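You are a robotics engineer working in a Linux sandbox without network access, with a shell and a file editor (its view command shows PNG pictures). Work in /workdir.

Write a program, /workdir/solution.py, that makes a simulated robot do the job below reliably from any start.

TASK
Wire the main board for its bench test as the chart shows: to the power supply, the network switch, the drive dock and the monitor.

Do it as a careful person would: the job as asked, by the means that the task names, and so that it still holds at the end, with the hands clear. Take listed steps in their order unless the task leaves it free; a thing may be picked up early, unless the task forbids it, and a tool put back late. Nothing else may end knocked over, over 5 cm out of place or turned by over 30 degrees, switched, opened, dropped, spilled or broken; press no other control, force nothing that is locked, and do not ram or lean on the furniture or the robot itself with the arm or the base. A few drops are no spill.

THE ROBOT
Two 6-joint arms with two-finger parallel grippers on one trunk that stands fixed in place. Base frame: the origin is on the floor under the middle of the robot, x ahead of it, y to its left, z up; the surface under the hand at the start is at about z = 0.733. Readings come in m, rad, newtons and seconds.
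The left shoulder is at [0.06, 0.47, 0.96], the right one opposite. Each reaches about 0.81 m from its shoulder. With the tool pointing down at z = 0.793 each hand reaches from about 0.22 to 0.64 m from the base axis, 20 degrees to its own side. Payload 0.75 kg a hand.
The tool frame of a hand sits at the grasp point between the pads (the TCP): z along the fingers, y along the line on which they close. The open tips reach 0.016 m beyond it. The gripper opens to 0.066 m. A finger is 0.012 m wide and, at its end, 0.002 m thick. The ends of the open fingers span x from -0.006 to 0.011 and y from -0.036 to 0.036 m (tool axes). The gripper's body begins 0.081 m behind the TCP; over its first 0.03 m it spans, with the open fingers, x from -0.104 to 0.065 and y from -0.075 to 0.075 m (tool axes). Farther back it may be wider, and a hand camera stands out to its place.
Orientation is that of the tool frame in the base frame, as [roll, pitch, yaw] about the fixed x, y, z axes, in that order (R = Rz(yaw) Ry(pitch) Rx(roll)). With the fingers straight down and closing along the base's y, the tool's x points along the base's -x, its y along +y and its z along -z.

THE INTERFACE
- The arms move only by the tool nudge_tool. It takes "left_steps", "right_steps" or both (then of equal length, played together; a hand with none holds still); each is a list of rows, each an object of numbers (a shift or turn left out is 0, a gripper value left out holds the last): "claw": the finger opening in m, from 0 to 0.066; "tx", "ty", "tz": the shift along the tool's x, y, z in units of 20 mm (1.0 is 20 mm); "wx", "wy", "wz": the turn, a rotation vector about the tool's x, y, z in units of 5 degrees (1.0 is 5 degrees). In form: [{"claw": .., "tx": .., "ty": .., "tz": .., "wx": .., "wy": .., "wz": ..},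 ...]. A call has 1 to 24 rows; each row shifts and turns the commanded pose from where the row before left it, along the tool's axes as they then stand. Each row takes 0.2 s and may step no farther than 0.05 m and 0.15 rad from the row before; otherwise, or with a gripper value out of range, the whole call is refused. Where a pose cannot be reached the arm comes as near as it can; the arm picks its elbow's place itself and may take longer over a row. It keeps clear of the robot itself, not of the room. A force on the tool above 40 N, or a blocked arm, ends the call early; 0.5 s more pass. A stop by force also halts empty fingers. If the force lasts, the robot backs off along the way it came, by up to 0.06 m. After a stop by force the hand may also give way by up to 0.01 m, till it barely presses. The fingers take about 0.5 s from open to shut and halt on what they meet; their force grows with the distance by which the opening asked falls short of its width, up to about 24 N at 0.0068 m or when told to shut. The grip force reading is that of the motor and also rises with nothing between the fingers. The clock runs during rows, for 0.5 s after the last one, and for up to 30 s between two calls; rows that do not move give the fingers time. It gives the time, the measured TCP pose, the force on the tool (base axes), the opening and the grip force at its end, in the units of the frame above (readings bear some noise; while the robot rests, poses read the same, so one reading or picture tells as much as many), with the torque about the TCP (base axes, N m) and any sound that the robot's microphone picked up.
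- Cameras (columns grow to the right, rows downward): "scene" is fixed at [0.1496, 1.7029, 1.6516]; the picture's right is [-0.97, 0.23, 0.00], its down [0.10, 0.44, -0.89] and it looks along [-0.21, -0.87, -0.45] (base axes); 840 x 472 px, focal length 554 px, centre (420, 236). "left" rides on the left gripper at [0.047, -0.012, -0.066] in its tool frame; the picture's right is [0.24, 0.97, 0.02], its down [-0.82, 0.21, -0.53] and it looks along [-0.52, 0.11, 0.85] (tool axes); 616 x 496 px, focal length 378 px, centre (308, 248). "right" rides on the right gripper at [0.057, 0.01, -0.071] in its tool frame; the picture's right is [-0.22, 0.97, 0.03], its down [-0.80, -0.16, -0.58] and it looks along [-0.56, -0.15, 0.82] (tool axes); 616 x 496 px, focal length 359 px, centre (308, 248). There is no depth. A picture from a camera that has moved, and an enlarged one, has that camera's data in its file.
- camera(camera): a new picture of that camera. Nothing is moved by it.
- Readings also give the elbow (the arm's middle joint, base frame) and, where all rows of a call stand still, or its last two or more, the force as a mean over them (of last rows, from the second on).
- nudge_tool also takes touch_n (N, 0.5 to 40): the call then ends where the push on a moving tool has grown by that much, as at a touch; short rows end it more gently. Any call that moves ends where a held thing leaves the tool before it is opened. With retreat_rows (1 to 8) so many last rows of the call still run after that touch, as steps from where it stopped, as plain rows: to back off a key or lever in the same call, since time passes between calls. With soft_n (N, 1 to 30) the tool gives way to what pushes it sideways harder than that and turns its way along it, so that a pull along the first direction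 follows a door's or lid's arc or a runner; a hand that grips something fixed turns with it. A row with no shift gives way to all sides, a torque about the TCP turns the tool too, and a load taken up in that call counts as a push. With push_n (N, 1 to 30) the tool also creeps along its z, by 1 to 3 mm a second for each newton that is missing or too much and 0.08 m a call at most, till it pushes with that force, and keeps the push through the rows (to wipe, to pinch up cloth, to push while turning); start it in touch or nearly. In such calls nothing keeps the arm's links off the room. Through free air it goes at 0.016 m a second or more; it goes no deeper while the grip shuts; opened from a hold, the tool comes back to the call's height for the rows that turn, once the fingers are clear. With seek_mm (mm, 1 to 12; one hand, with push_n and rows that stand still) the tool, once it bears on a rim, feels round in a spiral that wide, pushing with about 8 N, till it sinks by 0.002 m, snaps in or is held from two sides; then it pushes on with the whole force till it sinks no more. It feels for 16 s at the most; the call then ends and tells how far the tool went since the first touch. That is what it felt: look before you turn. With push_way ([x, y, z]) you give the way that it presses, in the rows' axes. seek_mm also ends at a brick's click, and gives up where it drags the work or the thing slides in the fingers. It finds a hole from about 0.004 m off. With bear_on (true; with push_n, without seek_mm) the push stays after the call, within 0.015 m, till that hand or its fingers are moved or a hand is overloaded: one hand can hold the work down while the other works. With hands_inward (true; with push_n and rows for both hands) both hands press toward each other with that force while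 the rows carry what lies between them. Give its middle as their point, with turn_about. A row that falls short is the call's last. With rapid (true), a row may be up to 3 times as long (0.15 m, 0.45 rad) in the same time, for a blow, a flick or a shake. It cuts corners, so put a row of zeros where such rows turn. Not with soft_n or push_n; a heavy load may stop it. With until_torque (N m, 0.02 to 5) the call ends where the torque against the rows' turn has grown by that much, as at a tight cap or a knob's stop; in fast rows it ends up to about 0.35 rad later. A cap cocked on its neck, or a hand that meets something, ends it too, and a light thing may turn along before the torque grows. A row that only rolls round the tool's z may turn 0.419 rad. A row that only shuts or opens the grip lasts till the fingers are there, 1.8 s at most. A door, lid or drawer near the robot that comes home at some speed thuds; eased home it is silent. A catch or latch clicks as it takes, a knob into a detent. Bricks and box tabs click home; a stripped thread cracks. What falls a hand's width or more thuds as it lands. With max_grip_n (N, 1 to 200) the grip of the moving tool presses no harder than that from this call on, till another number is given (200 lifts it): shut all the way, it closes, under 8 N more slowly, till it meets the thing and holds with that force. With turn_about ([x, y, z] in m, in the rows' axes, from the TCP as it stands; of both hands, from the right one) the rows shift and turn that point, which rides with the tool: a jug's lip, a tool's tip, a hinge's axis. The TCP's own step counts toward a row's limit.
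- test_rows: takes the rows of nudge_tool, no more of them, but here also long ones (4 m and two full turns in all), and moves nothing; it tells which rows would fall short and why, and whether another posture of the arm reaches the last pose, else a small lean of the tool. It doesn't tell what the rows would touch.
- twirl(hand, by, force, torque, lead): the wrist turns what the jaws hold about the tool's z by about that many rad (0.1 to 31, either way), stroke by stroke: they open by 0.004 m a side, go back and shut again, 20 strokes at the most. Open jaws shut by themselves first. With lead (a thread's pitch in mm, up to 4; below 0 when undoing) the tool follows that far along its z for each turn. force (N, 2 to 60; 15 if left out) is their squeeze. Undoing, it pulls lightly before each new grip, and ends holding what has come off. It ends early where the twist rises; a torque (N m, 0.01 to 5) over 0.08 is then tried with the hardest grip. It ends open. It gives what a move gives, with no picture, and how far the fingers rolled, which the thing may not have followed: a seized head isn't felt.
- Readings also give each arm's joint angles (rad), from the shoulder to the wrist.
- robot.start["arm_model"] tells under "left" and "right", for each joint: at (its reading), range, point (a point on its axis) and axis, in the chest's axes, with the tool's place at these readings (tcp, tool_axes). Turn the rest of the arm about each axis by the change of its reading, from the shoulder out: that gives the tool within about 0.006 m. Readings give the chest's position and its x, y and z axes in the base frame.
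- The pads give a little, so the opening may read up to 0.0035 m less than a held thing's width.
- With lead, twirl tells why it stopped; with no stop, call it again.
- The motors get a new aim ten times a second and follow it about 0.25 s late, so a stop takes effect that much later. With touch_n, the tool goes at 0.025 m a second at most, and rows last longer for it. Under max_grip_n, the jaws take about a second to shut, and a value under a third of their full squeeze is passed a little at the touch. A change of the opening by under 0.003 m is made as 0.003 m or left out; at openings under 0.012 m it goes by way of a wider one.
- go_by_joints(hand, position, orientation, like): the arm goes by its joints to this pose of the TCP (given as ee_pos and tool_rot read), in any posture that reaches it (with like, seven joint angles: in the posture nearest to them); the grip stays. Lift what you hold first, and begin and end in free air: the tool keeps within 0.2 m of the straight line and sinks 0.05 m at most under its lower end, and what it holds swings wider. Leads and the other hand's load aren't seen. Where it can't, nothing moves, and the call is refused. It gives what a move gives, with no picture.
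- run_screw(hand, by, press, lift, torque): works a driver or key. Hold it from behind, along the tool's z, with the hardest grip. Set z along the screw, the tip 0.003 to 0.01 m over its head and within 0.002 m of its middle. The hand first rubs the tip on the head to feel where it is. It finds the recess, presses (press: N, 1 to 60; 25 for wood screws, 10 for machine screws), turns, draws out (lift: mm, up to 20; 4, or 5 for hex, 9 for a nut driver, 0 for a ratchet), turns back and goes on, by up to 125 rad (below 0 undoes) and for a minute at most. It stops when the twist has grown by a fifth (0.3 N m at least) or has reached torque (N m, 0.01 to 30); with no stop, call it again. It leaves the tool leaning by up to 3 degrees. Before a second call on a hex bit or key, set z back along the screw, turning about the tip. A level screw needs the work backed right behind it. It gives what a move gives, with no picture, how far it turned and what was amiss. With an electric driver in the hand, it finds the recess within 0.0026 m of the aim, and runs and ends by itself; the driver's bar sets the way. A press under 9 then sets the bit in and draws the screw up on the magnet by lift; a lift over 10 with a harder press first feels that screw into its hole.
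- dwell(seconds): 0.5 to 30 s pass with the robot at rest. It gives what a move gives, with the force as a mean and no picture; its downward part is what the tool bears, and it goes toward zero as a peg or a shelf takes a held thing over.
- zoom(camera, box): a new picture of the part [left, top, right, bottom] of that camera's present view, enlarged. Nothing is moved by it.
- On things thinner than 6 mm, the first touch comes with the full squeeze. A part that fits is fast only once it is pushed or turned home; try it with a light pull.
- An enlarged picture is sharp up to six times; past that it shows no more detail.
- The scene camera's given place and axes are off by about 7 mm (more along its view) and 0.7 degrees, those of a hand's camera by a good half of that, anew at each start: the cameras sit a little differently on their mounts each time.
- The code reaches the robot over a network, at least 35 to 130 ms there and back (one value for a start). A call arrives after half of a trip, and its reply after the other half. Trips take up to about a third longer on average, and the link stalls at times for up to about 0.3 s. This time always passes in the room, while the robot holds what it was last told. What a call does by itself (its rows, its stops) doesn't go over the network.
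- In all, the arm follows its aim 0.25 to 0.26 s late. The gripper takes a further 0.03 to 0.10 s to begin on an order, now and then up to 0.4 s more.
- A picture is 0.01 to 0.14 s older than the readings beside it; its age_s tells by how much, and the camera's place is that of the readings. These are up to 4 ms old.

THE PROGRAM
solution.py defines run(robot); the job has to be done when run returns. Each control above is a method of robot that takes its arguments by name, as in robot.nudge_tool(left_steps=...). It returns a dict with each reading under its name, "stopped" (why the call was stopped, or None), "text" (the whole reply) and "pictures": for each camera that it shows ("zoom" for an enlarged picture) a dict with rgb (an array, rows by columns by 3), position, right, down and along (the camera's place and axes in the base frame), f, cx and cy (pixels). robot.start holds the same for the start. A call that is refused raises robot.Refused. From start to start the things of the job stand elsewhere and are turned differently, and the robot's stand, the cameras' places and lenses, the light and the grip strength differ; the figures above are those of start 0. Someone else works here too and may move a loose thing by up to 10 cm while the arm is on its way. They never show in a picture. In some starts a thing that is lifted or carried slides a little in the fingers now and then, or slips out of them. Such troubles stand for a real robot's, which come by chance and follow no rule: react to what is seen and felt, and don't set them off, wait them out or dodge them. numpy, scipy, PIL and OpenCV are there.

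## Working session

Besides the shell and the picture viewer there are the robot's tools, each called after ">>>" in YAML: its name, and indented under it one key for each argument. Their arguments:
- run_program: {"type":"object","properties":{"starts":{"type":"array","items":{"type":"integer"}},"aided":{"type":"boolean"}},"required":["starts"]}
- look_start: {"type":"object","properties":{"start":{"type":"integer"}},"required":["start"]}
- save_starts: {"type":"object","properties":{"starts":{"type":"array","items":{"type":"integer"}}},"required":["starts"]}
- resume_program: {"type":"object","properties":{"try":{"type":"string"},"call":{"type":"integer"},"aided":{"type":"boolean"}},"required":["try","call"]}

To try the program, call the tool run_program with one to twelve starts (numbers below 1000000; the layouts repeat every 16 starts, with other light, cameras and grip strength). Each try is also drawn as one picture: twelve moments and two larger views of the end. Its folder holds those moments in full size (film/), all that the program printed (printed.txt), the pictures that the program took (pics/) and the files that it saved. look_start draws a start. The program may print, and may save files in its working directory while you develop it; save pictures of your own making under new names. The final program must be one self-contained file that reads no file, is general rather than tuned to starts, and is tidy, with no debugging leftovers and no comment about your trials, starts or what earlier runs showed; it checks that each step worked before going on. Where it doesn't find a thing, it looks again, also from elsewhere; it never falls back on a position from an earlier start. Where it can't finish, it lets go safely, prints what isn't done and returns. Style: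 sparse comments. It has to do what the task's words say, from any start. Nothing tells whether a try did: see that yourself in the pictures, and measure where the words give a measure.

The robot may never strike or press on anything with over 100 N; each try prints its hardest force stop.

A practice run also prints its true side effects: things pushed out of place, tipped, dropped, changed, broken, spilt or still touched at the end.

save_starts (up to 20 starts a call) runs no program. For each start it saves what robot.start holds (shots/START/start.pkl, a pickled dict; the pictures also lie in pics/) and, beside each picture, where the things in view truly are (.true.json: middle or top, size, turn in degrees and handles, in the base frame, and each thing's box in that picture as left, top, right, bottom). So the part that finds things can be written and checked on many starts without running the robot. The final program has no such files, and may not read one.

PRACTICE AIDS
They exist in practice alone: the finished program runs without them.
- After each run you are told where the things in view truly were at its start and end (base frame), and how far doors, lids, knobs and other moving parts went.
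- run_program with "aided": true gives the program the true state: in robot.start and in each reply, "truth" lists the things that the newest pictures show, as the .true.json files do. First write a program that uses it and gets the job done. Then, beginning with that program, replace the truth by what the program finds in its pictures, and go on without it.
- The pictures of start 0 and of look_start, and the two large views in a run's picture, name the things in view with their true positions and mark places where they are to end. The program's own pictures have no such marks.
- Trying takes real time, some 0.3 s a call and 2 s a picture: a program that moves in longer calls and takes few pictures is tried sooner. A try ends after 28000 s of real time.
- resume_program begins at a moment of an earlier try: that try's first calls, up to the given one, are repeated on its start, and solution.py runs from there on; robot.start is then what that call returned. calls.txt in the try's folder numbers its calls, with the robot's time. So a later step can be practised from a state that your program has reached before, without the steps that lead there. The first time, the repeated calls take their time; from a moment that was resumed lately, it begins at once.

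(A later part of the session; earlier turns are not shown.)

```bash
cd /workdir && sed -n 245,460p src/50_job.py
```

```text
        todo = [end for end in ENDS if end not in self.plugged and self.tries[end] < limit]
        return min(todo, key=trouble, default=None)

    def grip_on(self, colour, pitch, skew=0.0):
        """The tool's pose in the frame of a plug that it holds by the sides."""
        R = tool_turn(skew, pitch)
        height = 1.5 + 5 * np.sin(abs(pitch)) - CHART[colour].body[2] * self.scale / 2
        back = (17 + 4 * ramp(pitch, 18 * DEG, 8 * DEG)) * self.scale
        return frame(R, np.array([-back, 0, height]) * MM - R @ FINGERTIP)

    def grasps(self, colour, plug):
        width = CHART[colour].body[1] * MM * self.scale
        options = []
        for arm, pitch, skew in itertools.product(self.arms, range(-10, 45, 5), (0, 15, -15, 30, -30)):
            grip = self.grip_on(colour, pitch * DEG, skew * DEG)
            T, opening = plug @ grip, width + 0.011 + 0.0003 * abs(skew)
            cost = arm.strain(T) + abs(skew) / 8 + ((pitch - 20) / 15) ** 2
            if cost < np.inf and arm.strain(raised(T, 0.06)) < np.inf and (T @ arm.mount)[2, 3] > self.table + 0.028:
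                gap = min(self.gap(arm, raised(T, height), opening) for height in (0, 0.02, 0.04))
                if gap > 0.001:
                    cost += 3 * ramp(gap, 0.01, 0)
                    options.append(Grasp(cost, arm, grip, opening, self.grip_on(colour, pitch * DEG)))
        return sorted(options, key=lambda grasp: grasp.cost)[:30]

    def plugging_cost(self, arm, end, grip):
        socket = self.socket(*end)
        gap = self.gap(arm, socket @ grip, CHART[end.colour].body[1] * MM + 0.006)
        cost = arm.strain(socket @ shift(0.008) @ grip) + 0.5 * arm.strain(socket @ shift(-0.045) @ grip)
        if end.name != "board":
            cost += min(arm.strain(socket @ shift(0.07) @ grip), 8) / 2
        return cost + 3 * ramp(gap, 0.008, 0) if gap > 0.001 else np.inf

    def best_spin(self, arm, end, grip):
        """The round plug goes in any way round, so the hand may lean to its own side. Returns cost and angle."""
        angles = -SIDE[arm.hand] * np.arange(0, 46 if end.colour == "red" else 1, 15) * DEG
        return min((self.plugging_cost(arm, end, spin(angle) @ grip) + abs(angle), angle) for angle in angles)

    def lying(self, colour, point, heading):
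        return upright((*point[:2], self.table + CHART[colour].body[2] / 2 * MM * self.scale), heading)

    def crowding(self, end, place, sockets):
        nearest = min((apart(place, T) for other, T in self.loose.items() if other != end), default=1)
        room = self.clearance(around(place, (10, -15), (0,), (12,))).min()
        return (5 * ramp(nearest, 0.06, 0.03) + 10 * ramp(room, 0.025, 0.005)
                + 6 * sum(self.in_the_way(other, place) for other in sockets if other != end))

    def plans_to_plug(self, end, plug):
        """Grasps that serve for plugging in, and those with a place from which the plug is taken anew."""
        grasps = self.grasps(end.colour, plug)
        plans = [(g.cost + self.best_spin(g.arm, end, g.squared)[0], g, None) for g in grasps]
        if end not in self.ajar and all(plan[0] > 7 for plan in plans):
            socket = self.socket(*end)
            finals = [(arm, self.grip_on(end.colour, p * DEG)) for arm in self.arms for p in range(5, 40, 5)]
            finals = [(self.best_spin(arm, end, grip)[0], arm, grip) for arm, grip in finals]
            for back, side, swing in itertools.product((0.07, 0.1, 0.13), (0, 0.03, -0.03), (0, 0.3, -0.3)):
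                place = self.lying(end.colour, apply(socket, (-back, side, 0)), heading_of(socket) + swing)
                then = min(cost + arm.strain(place @ grip) for cost, arm, grip in finals) + abs(swing)
                then += 5 * apart(place, plug) + self.crowding(end, place, self.plugged) + 5 * (1 + self.shifted[end])
                plans += [(g.cost + g.arm.strain(place @ g.squared) + then, g, place) for g in grasps[:6]]
        return plans

    def plans_to_clear(self, end, plug):
        """Grasps with a place where the plug is out of the way of the other leads."""
        grasps, plans = self.grasps(end.colour, plug)[:6], []
        outward = self.socket(CHART[end.colour].device if end in CROSSES else end.name, end.colour)[1, 3]
        for back, side in itertools.product((0, 0.025, 0.05, 0.075), np.arange(-0.12, 0.121, 0.012)):
            place = self.lying(end.colour, plug[:2, 3] + (-back, side), heading_of(plug) / 2)
            cost = self.crowding(end, place, set(ENDS) - set(CROSSES) | self.plugged)
            cost += 25 * apart(place, plug) + 20 * abs(place[1, 3] - outward)
            plans += [(g.cost + g.arm.strain(place @ g.squared) + cost, g, place) for g in grasps]
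        return plans

    def choose(self, plans):
        cost, grasp, place = min(plans, key=lambda plan: plan[0], default=(np.inf, None, None))
        if cost == np.inf:
            raise Setback("the plug lies where it cannot be taken")
        note("plan", grasp.arm.hand, "cost", cost, "pitch", np.arccos(-grasp.grip[2, 2]) / DEG,  #D
             "open", grasp.opening / MM, "place " + xyh(place) if place is not None else "")  #D
        return grasp, place

    # ------------------------------------------------------------ taking and laying down

    def refit_lying(self, arm, colour, plug):
        view = arm.look(around(plug, (-50, 20), (-22, 22), (0,)))
        slack = (5, 5, 5, 0.1 if colour == "red" else 6, 5, 8)
        mask = colour_masks(view, self.mat_colour(view))[colour]
        T, quality = fit_plug(view, colour, self.in_view(view, plug), slack, self.scale, 4, mask=mask)
        found = self.in_room(view, T)
        note("  lying", quality, mmdeg(offset(plug, found)))  #D
        if quality < 0.5:
            raise Setback("the plug is no longer where it was seen")
        middle, flat = middle_of(found), found[2, 2] > np.cos(4 * DEG)
        above = middle[2] - self.lying(colour, middle, 0)[2, 3]
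        if above < 0 or (flat and above < 0.003):
            ray = middle - view.pose[:3, 3]
            middle = middle - ray * (above - np.clip(above / 2, -0.0005, 0.0005)) / ray[2]
        return (upright(middle, heading_of(found)) if flat else frame(found[:3, :3], middle)) @ shift(15 * MM)

    def hover(self, grasp, plug):
        self.rest(grasp.arm.other)
        grasp.arm.claw(grasp.opening)
        self.travel(grasp.arm, raised(plug @ grasp.grip, 0.07))
        grasp.arm.move(raised(plug @ grasp.grip, 0.04))

    def close_on(self, grasp, colour, plug):
        arm = grasp.arm
        arm.settle(plug @ grasp.grip, 1.2 * MM, 3)
        note("  down", mmdeg(offset(plug, arm.pose @ inv(grasp.grip))))  #D
        if arm.pose[2, 3] - (plug @ grasp.grip)[2, 3] > 0.0045:
            raise Setback("the fingers did not get down beside the plug")
        arm.claw(0)
        across = apply(inv(arm.pose), middle_of(plug)) * (1, 0, 1)
        axis = (arm.pose[:3, :3].T @ plug[:3, 0]) * (1, 0, 1)
        axis /= norm(axis)
        self.carrier = arm
        self.held = frame(np.c_[axis, (0, 1, 0), np.cross(axis, (0, 1, 0))], across) @ shift(15 * MM)
        note("  width", arm.width / MM - CHART[colour].body[1] * self.scale)  #D
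        if not -2.3 < arm.width / MM - CHART[colour].body[1] * self.scale < 0.5:
            raise Setback("the fingers did not close on the plug's sides")

    def pick(self, grasp, colour, plug):
        arm, grip = grasp.arm, grasp.grip
        self.hover(grasp, plug)
        for _ in range(3):
            before, plug = plug, self.refit_lying(arm, colour, plug)
            if arm.pose[2, 3] - (plug @ grip)[2, 3] < 0.025 and apart(plug, before) < 0.003:
                break
            arm.settle(raised(plug @ grip, 0.017), 1.5 * MM)
        self.close_on(grasp, colour, plug)
        arm.move(raised(arm.pose, 0.03), step=0.01)
        self.measure_held(arm.look(around(arm.pose @ self.held, (-45, 10), (-15, 15), (0,))), colour)

    def carry(self, arm, goal):
        """Brings the held plug over a pose, above the leads that are already plugged in."""
        height = self.table + 0.078
        plug = arm.pose @ self.held
        if plug[2, 3] < height - 0.01:
            self.travel(arm, raised(plug, height - plug[2, 3]) @ shift(-0.015) @ inv(self.held))
        self.travel(arm, raised(goal, max(0, height - goal[2, 3])) @ inv(self.held))

    def lay_down(self, arm, place):
        arm.move(raised(place, 0.012) @ inv(self.held), step=0.012, free=False)
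        arm.settle(place @ inv(self.held), 1.5 * MM, 2)
        self.let_go(arm, 0.028 if self.gap(arm, arm.pose, arm.width + 0.028) > 0.002 else 0.011)

    def let_go(self, arm, play=0.011):
        arm.claw(min(OPEN, arm.width + play))
        self.carrier = None
        clear = raised(arm.pose @ shift(z=-0.012), 0.015)
        arm.move(clear, raised(clear @ shift(z=-0.02), max(0.02, self.table + 0.07 - clear[2, 3])), step=0.01)

    # ------------------------------------------------------------ holding a device

    def plan_hold(self, arm, end, busy):
        """A pose in which this arm presses the device down while the other one works at the poses busy."""
        name, sockets = end.name, sockets_of(end.name)
        if name == "board":
            spots = [(15, y, 54.5) for colour, y in sockets.items() if colour != end.colour]
            spots += [(48, y, 31) for y in (-108, -56, 0, 56, 108)]
        else:
            spots = [(x, y, PANELS[name].size[2]) for x in (20, 38) for y in (-30, 0, 30)]
        options = []
        for (x, y, z), swing, pitch, roll in itertools.product(spots, (0, 20, -20, -40), (25, 40, 50, 60),
                                                               range(-135, 136, 45)):
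            point = apply(self.panels[name], np.array([x, y, z - SOCKET_Z]) * MM * self.scale)
            out = point - arm.kin.shoulder
            R = tool_turn(np.arctan2(out[1], out[0]) + SIDE[arm.hand] * swing * DEG, pitch * DEG)
            R = R @ turn([0, 0, roll * DEG])
            T = frame(R, point - R @ FINGERTIP + abs(5 * MM * R[2, 0]) * UP)
            cost = arm.strain(raised(T, -0.015)) + arm.strain(raised(T, 0.04)) / 2
            options.append((cost + abs(y - sockets[end.colour]) / 40 + pitch / 40 + abs(roll) / 150 + (z < 40), T))
        for cost, T in sorted(options, key=lambda item: item[0]):
            if cost > 12:
                break
            body = arm.body(T, 0)
            body = body[np.linalg.norm(body - apply(T, FINGERTIP), axis=1) > 0.03]
            if self.clearance(body).min() > 0.004 and all(
                    self.gap_to_other(arm, raised(T, height), 0, pose) > 0.02 for pose in busy for height in (0, 0.03)):
                note("hold", cost, apply(inv(self.panels[name]) @ T, FINGERTIP) / MM, arm.posture(T))  #D
                return T
        return None

    def hold(self, arm, T):
        arm.claw(0)
        self.travel(arm, raised(T, 0.03) @ shift(z=-0.06), 0.03)
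        self.pressing = (arm, T)
        arm.move(raised(T, 0.03))
        arm.settle(raised(T, 0.008), 2 * MM, 2)
        force = 0.0
        for _ in range(14):
            height = arm.pose[2, 3] - T[2, 3] - 0.004
            more = arm.bear(raised(T, height), -force * UP, -UP)
            if more is None or height < -0.016 or force + more > 20:
                break
            force = max(0, force + more)
        note("  pressing", force, more, mmdeg(offset(T, arm.pose)), arm.force)  #D

    def end_hold(self):
        if self.pressing:
            (arm, T), self.pressing = self.pressing, None
            arm.move(raised(T, 0.03), raised(T, 0.03) @ shift(z=-0.06), step=0.012)
            with suppress(Setback):
                self.rest(arm)

    # ------------------------------------------------------------ plugging in

    def approach(self, arm, end):
        """Brings the plug in front of its socket and measures where the device stands now."""
        inward = -0.028 * np.sign(sockets_of(end.name)[end.colour])
        for _ in range(3):
            for back, side, up in ((0.06, inward, 0.034), (0.07, 0, 0.015), (0.07, -inward or 0.02, 0.034)):
                goal = self.socket(*end) @ shift(-back, side, up)
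                if apart(goal, arm.pose @ self.held) > 0.05:
                    self.carry(arm, goal)
                if apart(goal, arm.pose @ self.held) > 0.008:
```

```bash
cd /workdir && cat src/10_panel.py src/40_bench.py
```

```text
# ---------------------------------------------------------------- pictures

class View:
    def __init__(self, picture):
        self.rgb = np.asarray(picture["rgb"], np.float32)
        self.f = picture["f"]
        self.K = np.array([[self.f, 0, picture["cx"] - 0.5], [0, self.f, picture["cy"] - 0.5], [0, 0, 1]])
        axes = np.array([picture["right"], picture["down"], picture["along"]], float).T
        self.pose = frame(Rotation.from_matrix(axes).as_matrix(), picture["position"])
        self.grey = self.rgb.min(axis=2)
        self.arm, self.q, self.opening, self.plugs = None, None, OPEN, {}

    def project(self, T, points):
        c = apply(T, points)
        return c[..., :2] / np.maximum(c[..., 2:], 1e-3) * self.f + self.K[:2, 2]

    def inside(self, uv, margin=0):
        return np.all((uv >= margin) & (uv <= np.array(self.grey.shape[::-1]) - 1 - margin), axis=-1)

    def jacobian(self, T, points):
        """Pixel motion of the points per shift and turn of T in its own axes."""
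        c = apply(T, points)
        by_point = np.zeros((len(c), 2, 3))
        by_point[:, 0, 0] = by_point[:, 1, 1] = self.f / c[:, 2]
        by_point[:, :, 2] = -self.f * c[:, :2] / c[:, 2:] ** 2
        by_shift = by_point @ T[:3, :3]
        return np.concatenate([by_shift, np.cross(points[:, None], by_shift)], axis=2)

    def face_on(self, T, corner, size, step):
        """The plane x = 0 of T as seen from the front; corner is the y, z of its first pixel."""
        H = self.K @ np.c_[-T[:3, 1] * step, -T[:3, 2] * step, apply(T, (0, *corner))]
        shrink = step * self.f / max(T[2, 3], 0.03)
        grey = cv2.GaussianBlur(self.grey, (0, 0), 0.4 * shrink) if shrink > 1.2 else self.grey
        return cv2.warpPerspective(grey, H, size, flags=cv2.INTER_LINEAR | cv2.WARP_INVERSE_MAP,
                                   borderMode=cv2.BORDER_REPLICATE)


def robust_step(J, error, spread, T, prior, slack):
    """One Gauss-Newton step on pixel errors, pulled toward a prior pose that has this slack in mm and degrees."""
    w = 1 / (1 + (error / (2.5 * spread)) ** 2) ** 2 / spread ** 2
    stiff = 1 / (np.repeat([MM, DEG], 3) * slack) ** 2
    normal = (J.T * w) @ J + np.diag(stiff)
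    return moved(T, np.linalg.solve(normal, (J.T * w) @ error + stiff * offset(T, prior)))


def blur(image, sigma):
    return cv2.GaussianBlur(image, (0, 0), sigma)


def vertex(a, b, c):
    return np.clip(0.5 * (a - c) / (a - 2 * b + c - 1e-9), -1, 1)


# ---------------------------------------------------------------- panels

def sockets_of(name):
    return {c: lead.board_y if name == "board" else 0 for c, lead in CHART.items()
            if name in ("board", lead.device)}


@functools.cache
def panel_image(name, step):
    """Drawing of a panel at step mm a pixel, the y, z of its first pixel, and its marks."""
    (_, width, height), words = PANELS[name]
    y0, z0 = width / 2 - 2, height - SOCKET_Z - 2
    y, z = np.meshgrid(np.arange(y0, -y0 - 0.1, -0.25), np.arange(z0, 1.9 - SOCKET_Z, -0.25))
    ground = {"supply": 1.0, "switch": 0.15}.get(name, 0.03)
    image = np.full(y.shape, ground, np.float32)
    lettering = cv2.imdecode(np.frombuffer(base64.b64decode(LETTERING), np.uint8), cv2.IMREAD_GRAYSCALE) > 0
    column = sum(8 * w + 1 for n in list(PANELS)[:list(PANELS).index(name)] for _, _, w in PANELS[n].words)
    marks = []
    for wy, wz, w in words:
        r, c = round(4 * (z0 - wz - 6)), round(4 * (y0 - wy - w))
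        image[r:r + 49, c:c + 8 * w + 1][lettering[:, column:column + 8 * w + 1]] = name != "supply"
        column += 8 * w + 1
        marks += [(v, wz, 5, 6) for v in np.linspace(wy - w + 5, wy + w - 5, round((w - 5) / 2.5) + 1)]
    for colour, sy in sockets_of(name).items():
        w, h = np.divide(CHART[colour].hole, 2)
        d = np.hypot(y - sy, z) - w if colour == "red" else np.maximum(abs(y - sy) - w, abs(z) - h)
        if name == "board":
            image[(abs(y - sy) < 13) & (abs(z) < 10.5)] = 0.6
        for edge, value in ((0.6, 0.75), (0, 0.0)):
            image += np.clip(0.5 + 4 * (edge - d), 0, 1) * (value - image)
        marks.append((sy, 0, w + 2.5, h + 2.5))
    if name == "supply":
        image[(abs(y) < 40.7) & (z > 38) & (z < 76)] = 0.1
    pick = round(step * 4)
    return blur(image, 0.9 * pick)[::pick, ::pick].copy(), (y0, z0), marks


def match_marks(view, name, T, step, reach):
    image, (y0, z0), marks = panel_image(name, step)
    r = round(reach / step)
    size = (image.shape[1] + 2 * r, image.shape[0] + 2 * r)
    seen = blur(view.face_on(T, ((y0 + r * step) * MM, (z0 + r * step) * MM), size, step * MM), 0.8)
    coarse = T[2, 3] / view.f / (step * MM)
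    image = blur(image, 0.7 * coarse) if coarse > 0.7 else image
    points, found = [], []
    for y, z, w, h in marks:
        if not view.inside(view.project(T, np.array([(0, y - w, z - h), (0, y + w, z + h)]) * MM)).all():
            continue
        c0, c1, r0, r1 = (round(v / step) for v in (y0 - y - w, y0 - y + w, z0 - z - h, z0 - z + h))
        score = cv2.matchTemplate(seen[r0:r1 + 2 * r + 1, c0:c1 + 2 * r + 1], image[r0:r1 + 1, c0:c1 + 1],
                                  cv2.TM_CCOEFF_NORMED)
        _, best, _, (c, k) = cv2.minMaxLoc(score)
        if best > 0.75 and 0 < c < 2 * r and 0 < k < 2 * r:
            dy, dz = c - r + vertex(*score[k, c - 1:c + 2]), k - r + vertex(*score[k - 1:k + 2, c])
            points.append((0.27 if z else 0, y, z))
            found.append((0, y - dy * step, z - dz * step))
    return np.reshape(points, (-1, 3)) * MM, np.reshape(found, (-1, 3)) * MM


def fit_panel(view, name, guess, reach=8, slack=(50, 50, 50, 10, 10, 10), least=6):
    """Pose of a panel in the camera (nominal scale) with its matched points and pixels, or None."""
    if guess[2, 3] < 0.04:
        return None
    T = guess
    fine = 0.25 if T[2, 3] / view.f < 0.45 * MM else 0.5
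    for step, span in ((0.5, reach), (0.5, 3), (fine, 1.5)):
        points, found = match_marks(view, name, T, step, span)
        if len(points) < min(least, 5):
            return None
        d = found - points
        allowed = 0.8 * MM + 0.08 * np.linalg.norm(points - points[:, None], axis=2)
        agree = np.linalg.norm(d - d[:, None], axis=2) < allowed
        keep = agree[agree.sum(axis=1).argmax()]
        points, pixels = points[keep], view.project(T, found[keep])
        for spread in np.array([4, 2, 1, 0.5, 0.25, 0.12]) * MM * view.f / T[2, 3]:
            error = (pixels - view.project(T, points)).ravel()
            T = robust_step(view.jacobian(T, points).reshape(-1, 6), error, max(spread * 0.6, 0.25), T, guess, slack)
    good = np.linalg.norm(pixels - view.project(T, points), axis=1) < max(0.7, 0.25 * MM * view.f / T[2, 3])
    return (T, points[good], pixels[good]) if good.sum() >= least else None


def search_panel(view, name, table_z, headings):
    """Finds a panel anywhere in a picture, standing on the table about one of these headings."""
    step = 1.25
    image, (y0, z0), marks = panel_image(name, step)
    pattern = image - blur(image, 3)
    camera = view.pose[:3, 3]
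    drop = (camera[2] - table_z) / MM - SOCKET_Z
    hits = []
    for heading in headings:
        for distance in 130 * 1.07 ** np.arange(20):
            T = inv(view.pose) @ upright(camera, heading) @ shift(distance * MM, 0, -drop * MM)
            wide, tall = 0.75 * distance, 20 + 0.11 * (distance + drop ** 2 / distance)
            size = (image.shape[1] + round(2 * wide / step), image.shape[0] + round(2 * tall / step))
            seen = view.face_on(T, ((y0 + wide) * MM, (z0 + tall) * MM), size, step * MM)
            seen = blur(np.sqrt(seen), 0.8)
            seen -= blur(seen, 3)
            seen[::2, ::2] += 0.3
            _, best, _, (c, r) = cv2.minMaxLoc(cv2.matchTemplate(seen, pattern, cv2.TM_CCOEFF_NORMED))
            hits.append((best, T @ shift(0, (wide - c * step) * MM, (tall - r * step) * MM)))
    hits.sort(key=lambda hit: -hit[0])
    for _, T in hits[:8]:
        fit = fit_panel(view, name, T)
        fit = fit and fit_panel(view, name, fit[0])
        if fit and len(fit[1]) >= 0.55 * len(marks) and np.ptp(fit[1][:, 2]) > 0.02:
            return fit
    return None


# ---------------------------------------------------------------- what stands and lies on the bench

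# Viewpoints of the left hand, mirrored for the right: x, y, z, heading, pitch.
SURVEY = [(0.38, 0.46, 0.93, -42, 22), (0.33, 0.36, 0.93, -7, 10), (0.29, 0.24, 0.92, -7, 34),
          (0.33, 0.20, 0.93, -7, 8), (0.37, 0.16, 0.92, 40, 28), (0.33, 0.05, 0.93, -7, 8),
          (0.36, 0.10, 0.90, -40, 28), (0.30, 0.02, 0.90, -7, 36)]
REST = (0.30, 0.42, 0.99, 0, 0)
Sighting = namedtuple("Sighting", "view name pose weight")


def viewpoint(arm, x, y, z, heading, pitch):
    side = SIDE[arm.hand]
    return frame(tool_turn(side * heading * DEG, pitch * DEG), (x, side * y, z))


class Bench:
    def __init__(self, robot):
        self.arms = [Arm(robot, hand) for hand in SIDE]
        self.arms[0].other, self.arms[1].other = self.arms[::-1]
        self.table, self.scale = 0.733, 1.0
        self.panels, self.tips, self.views, self.sightings = {}, {}, [], []
        self.plugged = set()

    def in_view(self, view, T):
        return scaled(inv(view.pose) @ T, 1 / self.scale)

    def in_room(self, view, T):
        return view.pose @ scaled(T, self.scale)

    def standing(self, T):
        return upright((*T[:2, 3], self.table + SOCKET_Z * MM * self.scale), heading_of(T))

    def socket(self, name, colour):
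        return self.panels[name] @ shift(y=sockets_of(name)[colour] * MM * self.scale)

    def faces(self, view, name):
        T = self.in_view(view, self.panels[name])
        return view.inside(view.project(T, (0, 0, 0))) and T[:3, 0] @ T[:3, 3] > 0.5 * norm(T[:3, 3])

    def find_panels(self, views):
        views = sorted(views, key=lambda view: -view.pose[2, 2])
        for swing in (0, 20, -20, 40, -40):
            for view in views:
                for name in set(PANELS) - set(self.panels):
                    ahead = np.arctan2(view.pose[1, 2], view.pose[0, 2])
                    fit = search_panel(view, name, self.table, [ahead + swing * DEG])
                    if fit:
                        self.panels[name] = self.standing(self.in_room(view, fit[0]))
        for view in views:
            for name, panel in self.panels.items():
                fit = self.faces(view, name) and search_panel(view, name, self.table, [heading_of(panel)])
                if fit:
                    J = view.jacobian(*fit[:2]).reshape(-1, 6)
                    scatter = np.diag([0.0004 + 0.002 * fit[0][2, 3]] * 3 + [0.003] * 3) ** 2
                    weight = np.linalg.inv(np.linalg.cholesky(0.25 ** 2 * np.linalg.inv(J.T @ J) + scatter))
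                    self.sightings.append(Sighting(view, name, fit[0], weight))

    def find_fingers(self, arm, views):
        bright = np.percentile([view.rgb.max(axis=2) for view in views], 80, axis=0).astype(np.float32)
        T, quality = fit_fingers(arm.lens, bright, inv(arm.given_mount), OPEN)
        if quality > 0.6:
            self.tips[arm] = apply(T, FINGERTIP)

    def calibrate(self):
        """Fits the arms' errors, the table's height, the scale and the panels' places to all sightings."""
        names = list(self.panels)
        usual = np.r_[[0.02] * 3, [0.04] * 3, 0.02, [0.005] * 3, [0.007] * 3]

        def misfit(x):
            self.arms[0].errors, self.arms[1].errors = x[:26].reshape(2, 13) * usual
            self.table, self.scale = x[26:28]
            for name, (px, py, heading) in zip(names, x[28:].reshape(-1, 3)):
                self.panels[name] = self.standing(upright((px, py, 0), heading))
            for view in self.views:
                view.pose = view.arm.true_pose(view.q) @ view.arm.mount
            seen = [s.weight @ offset(s.pose, self.in_view(s.view, self.panels[s.name])) for s in self.sightings]
            seen = [e / (1 + (norm(e) / 5) ** 2) ** 0.4 for e in seen]
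            tips = [(apply(arm.mount, tip) - FINGERTIP) / (0.3 * MM) for arm, tip in self.tips.items()]
            return np.concatenate([x[:26], [(self.scale - 1) / 0.1], *tips, *seen])

        places = [(*T[:2, 3], heading_of(T)) for T in self.panels.values()]
        misfit(least_squares(misfit, np.r_[np.zeros(26), self.table, self.scale, np.ravel(places)],
                             x_scale="jac", max_nfev=60, ftol=1e-5).x)

    def survey(self):
        """Looks over the bench with both hands, again from elsewhere if a device is missed."""
        for arm in self.arms:
            arm.jump(viewpoint(arm, *REST))
        for change in ((0, 0, 0, 0, 0), (-0.04, 0.1, 0, 12, 0), (-0.02, 0.05, 0.02, -15, 5)):
            views = []
            for arm in self.arms:
                for spot in SURVEY:
                    arm.move(viewpoint(arm, *np.add(spot, change)), step=0.03)
                    views.append(arm.look())
                self.find_fingers(arm, views[-len(SURVEY):])
                arm.move(viewpoint(arm, *REST), step=0.03)
            self.views += views
            self.find_panels(views)
            if len(self.panels) == len(PANELS):
                self.calibrate()
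                note("survey", self.table / MM, self.scale * 100, Counter(s.view.arm.hand[0] + s.name for s in self.sightings).most_common(), len(self.tips))  #D
                note({name: xyh(T) for name, T in self.panels.items()})  #D
                return True
        return False

    def clearance(self, points):
        """Distance of each point from the nearest device or plugged-in plug; below 0 inside it."""
        gaps = []
        for name, panel in self.panels.items():
            x, y, z = np.moveaxis(apply(inv(panel), points) / (MM * self.scale), -1, 0)
            boxes = [(*box, 0) for box in SOLIDS[name]]
            boxes += [(-48, 0, middle, CHART[colour].body[1] / 2, SOCKET_Z + 7, SOCKET_Z - 7)
                      for colour, middle in sockets_of(name).items() if (name, colour) in self.plugged]
            for front, back, middle, half, top, bottom in boxes:
                d = np.stack([np.maximum(front - x, x - back), abs(y - middle) - half,
                              np.maximum(z + SOCKET_Z - top, bottom - SOCKET_Z - z)])
                gaps.append(np.linalg.norm(np.maximum(d, 0), axis=0) + np.minimum(d.max(axis=0), 0))
        return np.min(gaps, axis=0) * MM * self.scale

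    def in_sight(self, view, points):
        rays = points + np.linspace(0, 0.8, 25)[:, None, None] * (view.pose[:3, 3] - points)
        return self.clearance(rays).min(axis=0, initial=1) > 0

    def mat_colour(self, view):
        spots = np.vstack([apply(panel, [(x, y, 0) for x in np.arange(-0.25, 0, 0.012)
                                         for y in np.linspace(-0.5, 0.5, 12) * PANELS[name].size[1] * MM])
                           for name, panel in self.panels.items()])
        spots[:, 2] = self.table
        uv = view.project(inv(view.pose), spots)
        uv = uv[view.inside(uv) & self.in_sight(view, spots)].astype(int)
        rgb = view.rgb[uv[:, 1], uv[:, 0]] if len(uv) > 30 else view.rgb[:200:4, ::4].reshape(-1, 3)
        return np.median(rgb[rgb.max(axis=1) >= 0.6 * np.percentile(rgb.max(axis=1), 75)], axis=0)

    def loose_plugs(self, views, colour):
        """The plugs of a colour that lie on the table in these views, the surest first, and doubtful ones."""
        s, back = self.scale, max(panel[0, 3] for panel in self.panels.values()) + 0.06
        seen = []
        for view in views:
            if colour not in view.plugs:
                mask = colour_masks(view, self.mat_colour(view))[colour]
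                view.plugs[colour] = lying_plugs(view, scaled(view.pose, 1 / s), self.table / s, colour, mask,
                                                 lambda p: (p[:, 0] * s < back) & self.in_sight(view, p * s))
            seen += [(max(quality - 0.45, 0.01), scaled(T, s)) for T, quality in view.plugs[colour]]
        plugs = []
        for weight, T in sorted(seen, key=lambda item: -item[0]):
            same = [plug for plug in plugs if norm(middle_of(plug[1]) - middle_of(T)) < 0.013]
            if not same:
                plugs.append([weight, T])
            elif T[:3, 0] @ same[0][1][:3, 0] > 0.9:
                same[0][0] += weight
        note(colour, [("%.2f" % w, xyh(T)) for w, T in plugs])  #D
        plugs.sort(key=lambda item: -item[0])
        return [T for weight, T in plugs if weight > 0.12], [T for weight, T in plugs if weight <= 0.12]
```

```bash
cd /workdir && cat src/20_plug.py; cat dev/lib.py dev/build.sh dev/x1.py; ls dev; ls
```

```text
# ---------------------------------------------------------------- plugs and fingers

# Weights on log R, G, B that rise on a plug, and how far below the plug's own value its edge lies.
TINT = {
    "red": ((1, -1, 0), 0.2, 0.8),
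    "yellow": ((0.3, 0.7, -1), 0.35, 0.8),
    "blue": ((-1, 0, 1.25), 0.17, 0.47),
    "white": ((2.2, 0, -1.2), 0.3, 0.7),
}
RELIEF = (10, 4.12, 3.0)
OPEN = 0.066
FINGERTIP = np.array([2.8, 0, 15]) * MM
FINGER_END = np.array([(-10.5, 2.3, -10), (-2.2, 0, 15), (7.8, 0, 15), (7.8, 1.5, 15), (11.8, 10.4, -5)]) * MM


def middle_of(plug):
    return apply(plug, (-15 * MM, 0, 0))


def ring(x, radius, n=36):
    a = np.linspace(0, 2 * np.pi, n, endpoint=False)
    return np.c_[np.full(n, x), radius * np.cos(a), radius * np.sin(a)]


@functools.cache
def plug_parts(colour):
    """Convex point clouds of a plug's body, its strain relief and its metal tip."""
    length, width, height = CHART[colour].body
    arc = np.linspace(0, np.pi / 2, 5)
    if colour == "red":
        body = np.vstack([ring(x + sign * 0.9 * (np.sin(a) - 1), width / 2 + 0.9 * (np.cos(a) - 1))
                          for x, sign in ((0, 1), (-length, -1)) for a in arc])
    else:
        corner = np.array([(np.sin(a), np.cos(a) * np.cos(b), np.cos(a) * np.sin(b)) for a in arc for b in arc])
        corner = 2 * (corner - 1) + np.array([length, width, height]) / 2
        body = np.vstack([corner * (x, y, z) for x in (1, -1) for y in (1, -1) for z in (1, -1)])
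        body[:, 0] -= length / 2
    relief = np.vstack([ring(-length, RELIEF[1]), ring(-length - RELIEF[0], RELIEF[2])])
    y, z = np.divide(CHART[colour].hole, 2) - 0.5
    return body * MM, relief * MM, np.array(list(itertools.product((0, CHART[colour].tip), (-y, y), (-z, z)))) * MM


def along_path(points, spacing):
    """Evenly spaced points on a polyline, with the direction at each."""
    run = np.r_[0, np.cumsum(np.linalg.norm(np.diff(points, axis=0), axis=1))]
    at = np.arange(spacing / 2, run[-1], spacing)
    k = np.searchsorted(run, at) - 1
    way = (points[k + 1] - points[k]) / (run[k + 1] - run[k])[:, None]
    return points[k] + way * (at - run[k])[:, None], way


def normals_of(view, T, points, way):
    d = view.project(T, points + 0.1 * MM * way) - view.project(T, points)
    return np.c_[d[:, 1], -d[:, 0]] / (np.linalg.norm(d, axis=1, keepdims=True) + 1e-12)


def plug_outline(view, colour, T):
    """Points on the plug's outline and their outward normals in the picture."""
    clouds = plug_parts(colour)
    pixels = [view.project(T, cloud).astype(np.float32) for cloud in clouds]
    hulls = [cv2.convexHull(uv, returnPoints=False)[:, 0] for uv in pixels]
    margin = 0.8 * MM * view.f / max(T[2, 3], 0.02)
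    points, normals = [], []
    for k in (0, 1):
        p, way = along_path(clouds[k][np.r_[hulls[k], hulls[k][0]]], MM)
        free = abs(way[:, 0]) >= 0.9 * k
        for other, gap in [(1 - k, margin), (2, 0)][:1 + (colour == "white")]:
            hull = pixels[other][hulls[other]]
            free &= [cv2.pointPolygonTest(hull, tuple(uv), True) < -gap for uv in view.project(T, p)]
        points.append(p[free])
        normals.append(normals_of(view, T, p, way)[free])
    return np.vstack(points), np.vstack(normals)


def sample(image, uv):
    uv = np.asarray(uv, np.float32)
    return cv2.remap(image, uv[..., 0], uv[..., 1], cv2.INTER_LINEAR, borderMode=cv2.BORDER_REPLICATE)


def find_edges(view, field, uv, normals, reach, sharp=None):
    """Where the field falls along each normal, in pixels from uv, and whether it does."""
    t = np.arange(-round(reach) - 6, round(reach) + 7)
    rays = uv[:, None] + t[:, None] * normals[:, None]
    profile = sample(field, rays)
    fall = (profile[:, :-4] - profile[:, 4:]) * (0.5 + 0.5 * profile[:, :-4])
    j = (fall[:, 4:-4] * (1 - 0.5 * (t[6:-6] / (reach + 1)) ** 2)).argmax(axis=1) + 4
    rows = np.arange(len(uv))
    found = (fall[rows, j] > 0.22) & view.inside(uv, 3)
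    if sharp is not None:
        colours = sample(sharp, rays)
        fall = np.linalg.norm(colours[:, 1:-3] - colours[:, 3:-1], axis=2)
        j = j - 2 + fall[rows[:, None], j[:, None] + np.arange(-2, 3)].argmax(axis=1)
    return t[j + 2] + vertex(fall[rows, j - 1], fall[rows, j], fall[rows, j + 1]), found


def ramp(value, zero, one):
    return np.clip((value - zero) / (one - zero), 0, 1)


def behind_fingers(view, points):
    """Which of these points, given in the camera's axes, the fingers hide."""
    lens, points = view.arm.mount[:3, 3], apply(view.arm.mount, points)
    z = np.arange(14.8, -50, -2)[:, None] * MM
    share = (z - lens[2]) / (points[:, 2] - lens[2])
    rays = (points - lens)[:, :2] + (0, 0.7 * MM * np.sign(lens[1]))
    x, y = np.moveaxis(lens[:2] + share[..., None] * rays, -1, 0) / MM
    up, out = 15 - z / MM, abs(y) - view.opening / 2 / MM
    inside = (x > -2.2 - 0.33 * up) & (x < 8.2 + 0.2 * up) & (out > 0.1 * up) & (out < 1.8 + 0.445 * up)
    return (inside & (share > 0) & (share < 1)).any(axis=0)


def plug_field(view, colour, T):
    """1 where the picture has the colour of the plug that is thought to be at T, else 0."""
    weights, near, far = TINT[colour]
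    logs = np.log(blur(view.rgb, 0.8) + (100 if colour == "red" else 15))
    tint = logs @ np.float32(weights)
    length, _, height = CHART[colour].body
    spots = np.array([[(-x * length, y, height / 2) for x in np.linspace(0.2, 0.85, 8)] for y in (-3, 0, 3)])
    uv = view.project(T, spots * MM)
    own = np.percentile(sample(tint, uv), 30 if colour == "red" else 60)
    unit = {"red": max(0.33, own), "yellow": max(1, own / 1.1)}.get(colour, 1)
    if colour == "white":
        rear = view.project(T, np.array([[(-length, y, z) for y in (-8, -6, 6, 8)] for z in (0, 3)]) * MM)
        top, back = uv.mean(axis=(0, 1)), rear.mean(axis=(0, 1))
        rearward = ramp(np.indices(tint.shape[::-1]).T @ (back - top), top @ (back - top), back @ (back - top))
        own = own + rearward * np.clip(np.median(sample(tint, rear)) + 0.15 - own, -0.6, 0)
    field = ramp(tint, own - far * unit, own - near * unit)
    if colour == "white":
        warmth = logs[..., 0] - logs[..., 2]
        field *= ramp(warmth - np.median(sample(warmth, uv)), 0.5, 0.25)
    return field.astype(np.float32)


def fit_plug(view, colour, guess, slack, scale=None, reach=3, rear_only=False, gripped=False, mask=0):
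    """Pose of a plug in the camera (nominal scale) and the share of its outline that was found.

    With the true scale given, what the fingers hide is left out. Reflections spoil the outline, too: that
    of the front near a socket, and that of a round plug between the fingers.
    """
    T = guess
    sharp = blur(view.rgb, 0.7)
    for stage, span in enumerate((reach, reach, reach * 0.7, 1.5, 1.5, 1.0, 0.7, 0.7)):
        if T[2, 3] < 0.03:
            return guess, 0.0
        if stage in (0, 3):
            field = np.maximum(plug_field(view, colour, T), mask if colour == "white" else 0)
        per_mm = view.f * MM / T[2, 3]
        points, normals = plug_outline(view, colour, T)
        x = points[:, 0] / MM
        spoilt = rear_only & (x > -11) | (gripped and colour == "red") & (abs(x + 17) < 8)
        enough = 0.7 * np.sum(~spoilt)
        if scale:
            spoilt |= behind_fingers(view, apply(T, points) * scale)
        points, normals = points[~spoilt], normals[~spoilt]
        error, found = find_edges(view, field, view.project(T, points), normals, max(2.5, span * per_mm),
                                  sharp if stage > 3 else None)
        J = np.einsum("nk,nkj->nj", normals, view.jacobian(T, points))
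        T = robust_step(J[found], error[found], max(0.6, 0.2 * span * per_mm), T, guess, slack)
    return T, np.sum(found & (abs(error) < max(1.0, 0.3 * per_mm))) / max(len(points), enough)


def colour_masks(view, mat):
    """Soft masks of the four lead colours, judged against the colour of the mat."""
    r, g, b = np.moveaxis(np.log(blur(view.rgb, 0.8) + 12) - np.log(mat + 12), 2, 0)
    warm, green = r - b, g - (r + b) / 2
    masks = {
        "red": np.minimum(ramp(r - g, 0.45, 0.75), ramp(green, -0.05, -0.2)),
        "yellow": np.minimum(ramp(g - b, 0.5, 0.8), ramp(r - g, -0.1, 0.05)),
        "blue": np.minimum(ramp(warm, -0.2, -0.45), ramp(b, -0.9, -0.6)),
        "white": np.min([ramp(r + 1.2 * warm, 0.35, 0.65), ramp(warm, 0.02, 0.1), ramp(warm, 0.7, 0.55),
                         ramp(r, -0.1, 0.1)], axis=0),
    }
    return {colour: mask.astype(np.float32) for colour, mask in masks.items()}


def best_cover(view, colour, mask, poses, shifts):
    """Of these poses, each tried with these shifts (camera axes), the one whose outline suits the mask."""
    best = (-1, None)
    for T in poses:
        points, normals = plug_outline(view, colour, T)
        uv = view.project(np.eye(4), apply(T, points)[::2] + shifts[:, None])
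        out = normals[::2] * 2 * MM * view.f / T[2, 3]
        score = (sample(mask, uv - out) - 0.8 * sample(mask, uv + out)).mean(axis=1)
        if score.max() > best[0]:
            best = (score.max(), frame(p=shifts[score.argmax()]) @ T)
    return best


def lying_plugs(view, camera, table_z, colour, mask, allowed):
    """World poses (nominal scale) of the plugs of one colour that lie on the table, with their quality."""
    length, width, height = CHART[colour].body
    z = table_z + height / 2 * MM
    corner = camera[:2, 3] + 0.2 * camera[:2, 2] - 0.3
    to_camera = inv(camera)
    H = view.K @ np.c_[to_camera[:3, :2] * MM, apply(to_camera, (*corner, z))]
    top = cv2.warpPerspective(mask, H, (600, 600), flags=cv2.INTER_LINEAR | cv2.WARP_INVERSE_MAP)
    thick = cv2.distanceTransform((top > 0.5).astype(np.uint8), cv2.DIST_L2, 5)
    thickest = cv2.dilate(thick, np.ones((15, 15)))
    rows, columns = np.nonzero((thick > 0.33 * width) & (thick > thickest - 1) & (thickest < 20))
    spots = np.c_[corner + np.c_[columns, rows] * MM, np.full(len(rows), z)][np.argsort(-thick[rows, columns])]
    spots = spots[allowed(spots) & (apply(to_camera, spots)[:, 2] > 0.06)]
    steps = np.arange(-12, 13, 2) * MM
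    shifts = np.array([(x, y, 0) for x in steps for y in steps]) @ camera[:3, :3]
    plugs = []
    for _ in range(12):
        if not len(spots):
            break
        poses = [to_camera @ upright(spots[0], a * DEG) @ shift(length / 2 * MM) for a in range(0, 360, 10)]
        score, T = best_cover(view, colour, mask, poses, shifts)
        spots = spots[np.linalg.norm(spots - spots[0], axis=1) > 0.014]
        if score < 0.4:
            continue
        T, quality = fit_plug(view, colour, T, (5, 5, 0.5, 1.5, 1, 8), mask=mask)
        if quality > 0.45 or score > 0.55:
            plug = camera @ T
            local = apply(inv(plug), spots) / MM
            spots = spots[(abs(local[:, 0] + length / 2 + 4) > length / 2 + 8) | (abs(local[:, 1]) > width / 2 + 3)]
            plugs.append((plug, quality))
    return plugs


def fit_fingers(view, bright, guess, opening):
    """Pose of the tool in the camera, from the dark fingertips in front of the brightest background seen."""
    field = ramp(np.log(blur(bright, 0.8) + 15), np.log(55), np.log(135)).astype(np.float32)
    path = FINGER_END + (0, opening / 2, 0)
    points, way = (np.vstack(part) for part in zip(along_path(path[::-1], MM), along_path(path * (1, -1, 1), MM)))
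    normals = -normals_of(view, guess, points, way)
    steps = np.arange(-9, 9.1, 1) * MM
    shifts = np.array([(x, y, z) for x in steps for y in steps for z in steps[::3]])
    uv = view.project(np.eye(4), apply(guess, points) + shifts[:, None])
    score = (sample(field, uv + 4 * normals) - sample(field, uv - 4 * normals)).mean(axis=1)
    T = frame(p=shifts[score.argmax()]) @ guess
    for span in (8, 6, 4, 3, 3):
        error, found = find_edges(view, 1 - field, view.project(T, points), normals, span, np.dstack([bright] * 2))
        J = np.einsum("nk,nkj->nj", normals, view.jacobian(T, points))
        T = robust_step(J[found], error[found], 0.25 * span, T, guess, (3, 3, 3, 0.1, 0.1, 0.1))
    return T, float(np.mean(found & (abs(error) < 1.5)))
import glob,pickle,sys,time
for f in sorted(glob.glob('/workdir/src/*.py')): exec(compile(open(f).read(),f,'exec'))
from show import grid,picfiles
np.set_printoptions(precision=3, suppress=True, linewidth=200)
NAMES={'bench power supply':'supply','network switch':'switch','drive dock':'dock','test monitor':'monitor','main board test rig':'board'}
def truth_of(L):
    D={};PL={}
    for e in L:
        T=e[4]
        if isinstance(T,dict): T=T['things']
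        for t in T or []:
            if t['name'] in NAMES: D[NAMES[t['name']]]=t
            if t['name'].endswith('plug'): PL[tuple(t['centre'])]=t
    return D,list(PL.values())
def plot(series,out='v/a.png',W=1400,H=130):
    ims=[]
    for name,curves in series:
        im=np.full((H,W,3),255,np.uint8); curves=[np.asarray(c,float) for c in curves]
        lo=min(c.min() for c in curves); hi=max(c.max() for c in curves)+1e-9
        Y=lambda v:(H-8-(v-lo)/(hi-lo)*(H-16))
        if lo<0<hi: cv2.line(im,(0,int(Y(0))),(W,int(Y(0))),(200,200,200))
        for c,col in zip(curves,[(200,0,0),(0,0,220),(0,150,0),(200,120,0)]):
            pts=np.c_[np.linspace(2,W-2,len(c)),Y(c)].astype(np.int32); cv2.polylines(im,[pts],False,col,1,cv2.LINE_AA)
            for p in pts: cv2.circle(im,tuple(p),2,col,-1)
        cv2.putText(im,f'{name} {lo:.2f}..{hi:.2f}',(5,14),0,.45,(0,0,0)); im[-1]=0
        ims.append(im)
    grid(ims,1,out)
def read_pose(r,h): return frame(Rotation.from_euler('xyz',r[h+'_tool_rot']).as_matrix(),r[h+'_ee_pos'])
from PIL import Image
import os
if 'run' not in globals(): run=None
exec(open('/workdir/dev/debug.py').read())
class Replay:
    offline=True
    class Refused(Exception): pass
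    class End(BaseException): pass
    def __init__(s,d,stop=None):
        s.d=d; s.start,s.calls,s.trace=pickle.load(open(d+'/log.pkl','rb')); s.files=picfiles(d); s.k=0; s.stop=stop or len(s.calls)
    def reply(s,k):
        name,kw,r=s.calls[k]; r=dict(r)
        if 'refused' in r: raise s.Refused(r['refused'])
        r['pictures']={c:dict(p,rgb=np.array(Image.open(s.files[k+1]).convert('RGB'))) for c,p in r.get('pictures',{}).items()}
        return r
    def __getattr__(s,name):
        def call(**kw):
            if s.k>=s.stop or s.calls[s.k][0]!=name: raise s.End(s.k)
            s.k+=1; return s.reply(s.k-1)
        return call
    def truth(s,k):
        for j in range(k-1,-1,-1):
            t=s.calls[j][2].get('truth')
            if t: return t['things'] if isinstance(t,dict) else t
LAY=pickle.load(open('/workdir/dev/lay.pkl','rb'))
def surveyed(d):
    R=Replay(d); B=Bench(R); B.survey(); return R,B
def view_at(R,B,k):
    name,kw,_=R.calls[k-1]; arm=B.arms[kw['camera']=='right']
    return arm.picture(R.reply(k-1),'zoom' if name=='zoom' else kw['camera'])
def flip(im): return np.ascontiguousarray(np.clip(im,0,255).astype(np.uint8)[::-1,::-1])
def joint_log(R,hand):
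    """call number, commanded q, actual q, force, number of rows"""
    arm=Arm(R,hand); cmd=None; out=[]
    for k,(n,kw,r) in enumerate(R.calls):
        if 'refused' in r: continue
        if n=='go_by_joints' and kw['hand']==hand: cmd=frame(Rotation.from_euler('xyz',kw['orientation']).as_matrix(),kw['position'])
        elif n=='nudge_tool' and hand+'_steps' in kw and cmd is not None:
            for row in kw[hand+'_steps']: cmd=moved(cmd,np.array([row.get(a,0) for a in('tx','ty','tz','wx','wy','wz')])*np.repeat([.02,5*DEG],3))
        else: continue
        if r.get('stopped'): cmd=None; continue
        arm.take(r); out.append((k+1,arm.kin.joints(cmd),arm.q,arm.force,len(kw.get(hand+'_steps',[])),np.array(r[hand+'_wrist_torque'])))
    return arm,out
def job_of(d):
    R=Replay('/workdir/runs/'+d); f=f'/tmp/J{d.replace("start","")}.pkl'; J=Job(R)
    if not os.path.exists(f):
        J.survey(); pickle.dump(([a.errors for a in J.arms],J.table,J.scale,J.panels),open(f,'wb'))
    (J.arms[0].errors,J.arms[1].errors),J.table,J.scale,J.panels=pickle.load(open(f,'rb'))
    return R,J
def width_at(R,a,k): return [c[2][a.hand+'_gripper_width'] for c in R.calls[:k] if a.hand+'_gripper_width' in c[2]][-1]
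#!/bin/bash
# build.sh [experiment]  -> debug build ; build.sh final
cd /workdir
if [ "$1" = final ]; then cat src/*.py | grep -v '#D$' > solution.py
else cat src/*.py $1 dev/debug.py > solution.py; fi
python3 -m py_compile solution.py && wc -l solution.py
WIGGLE=3
def run(robot):
    J=restore(robot); arm=J.carrier; end=End('board','yellow')
    J.line_up(arm,end,[0.011,0.011]); ok=J.enter(arm,end); note('entered',ok)
    J.push_home(arm,end)
base.py
build.sh
cal.pkl
debug.py
e1.py
e2.py
e3.py
e4.py
e5.py
e6.py
e7.py
e8.py
e9.py
evheld.py
f.py
gauge.pkl
held.pkl
lay.pkl
lib.py
mk1.py
mk2.py
mk3.py
mk4.py
mk5.py
mkheld.py
mkstate.py
mv.py
n.sh
path.py
pics.py
plan.py
plugfits.pkl
pp.py
r.sh
s.py
show.py
state.py
sub.py
surv.pkl
surv2.pkl
t.py
t2.py
tp.py
tpl0.pkl
truecam.pkl
x1.py
__pycache__
dev
pics
runs
shots
solution.py
src
start0
tab.py
v
```

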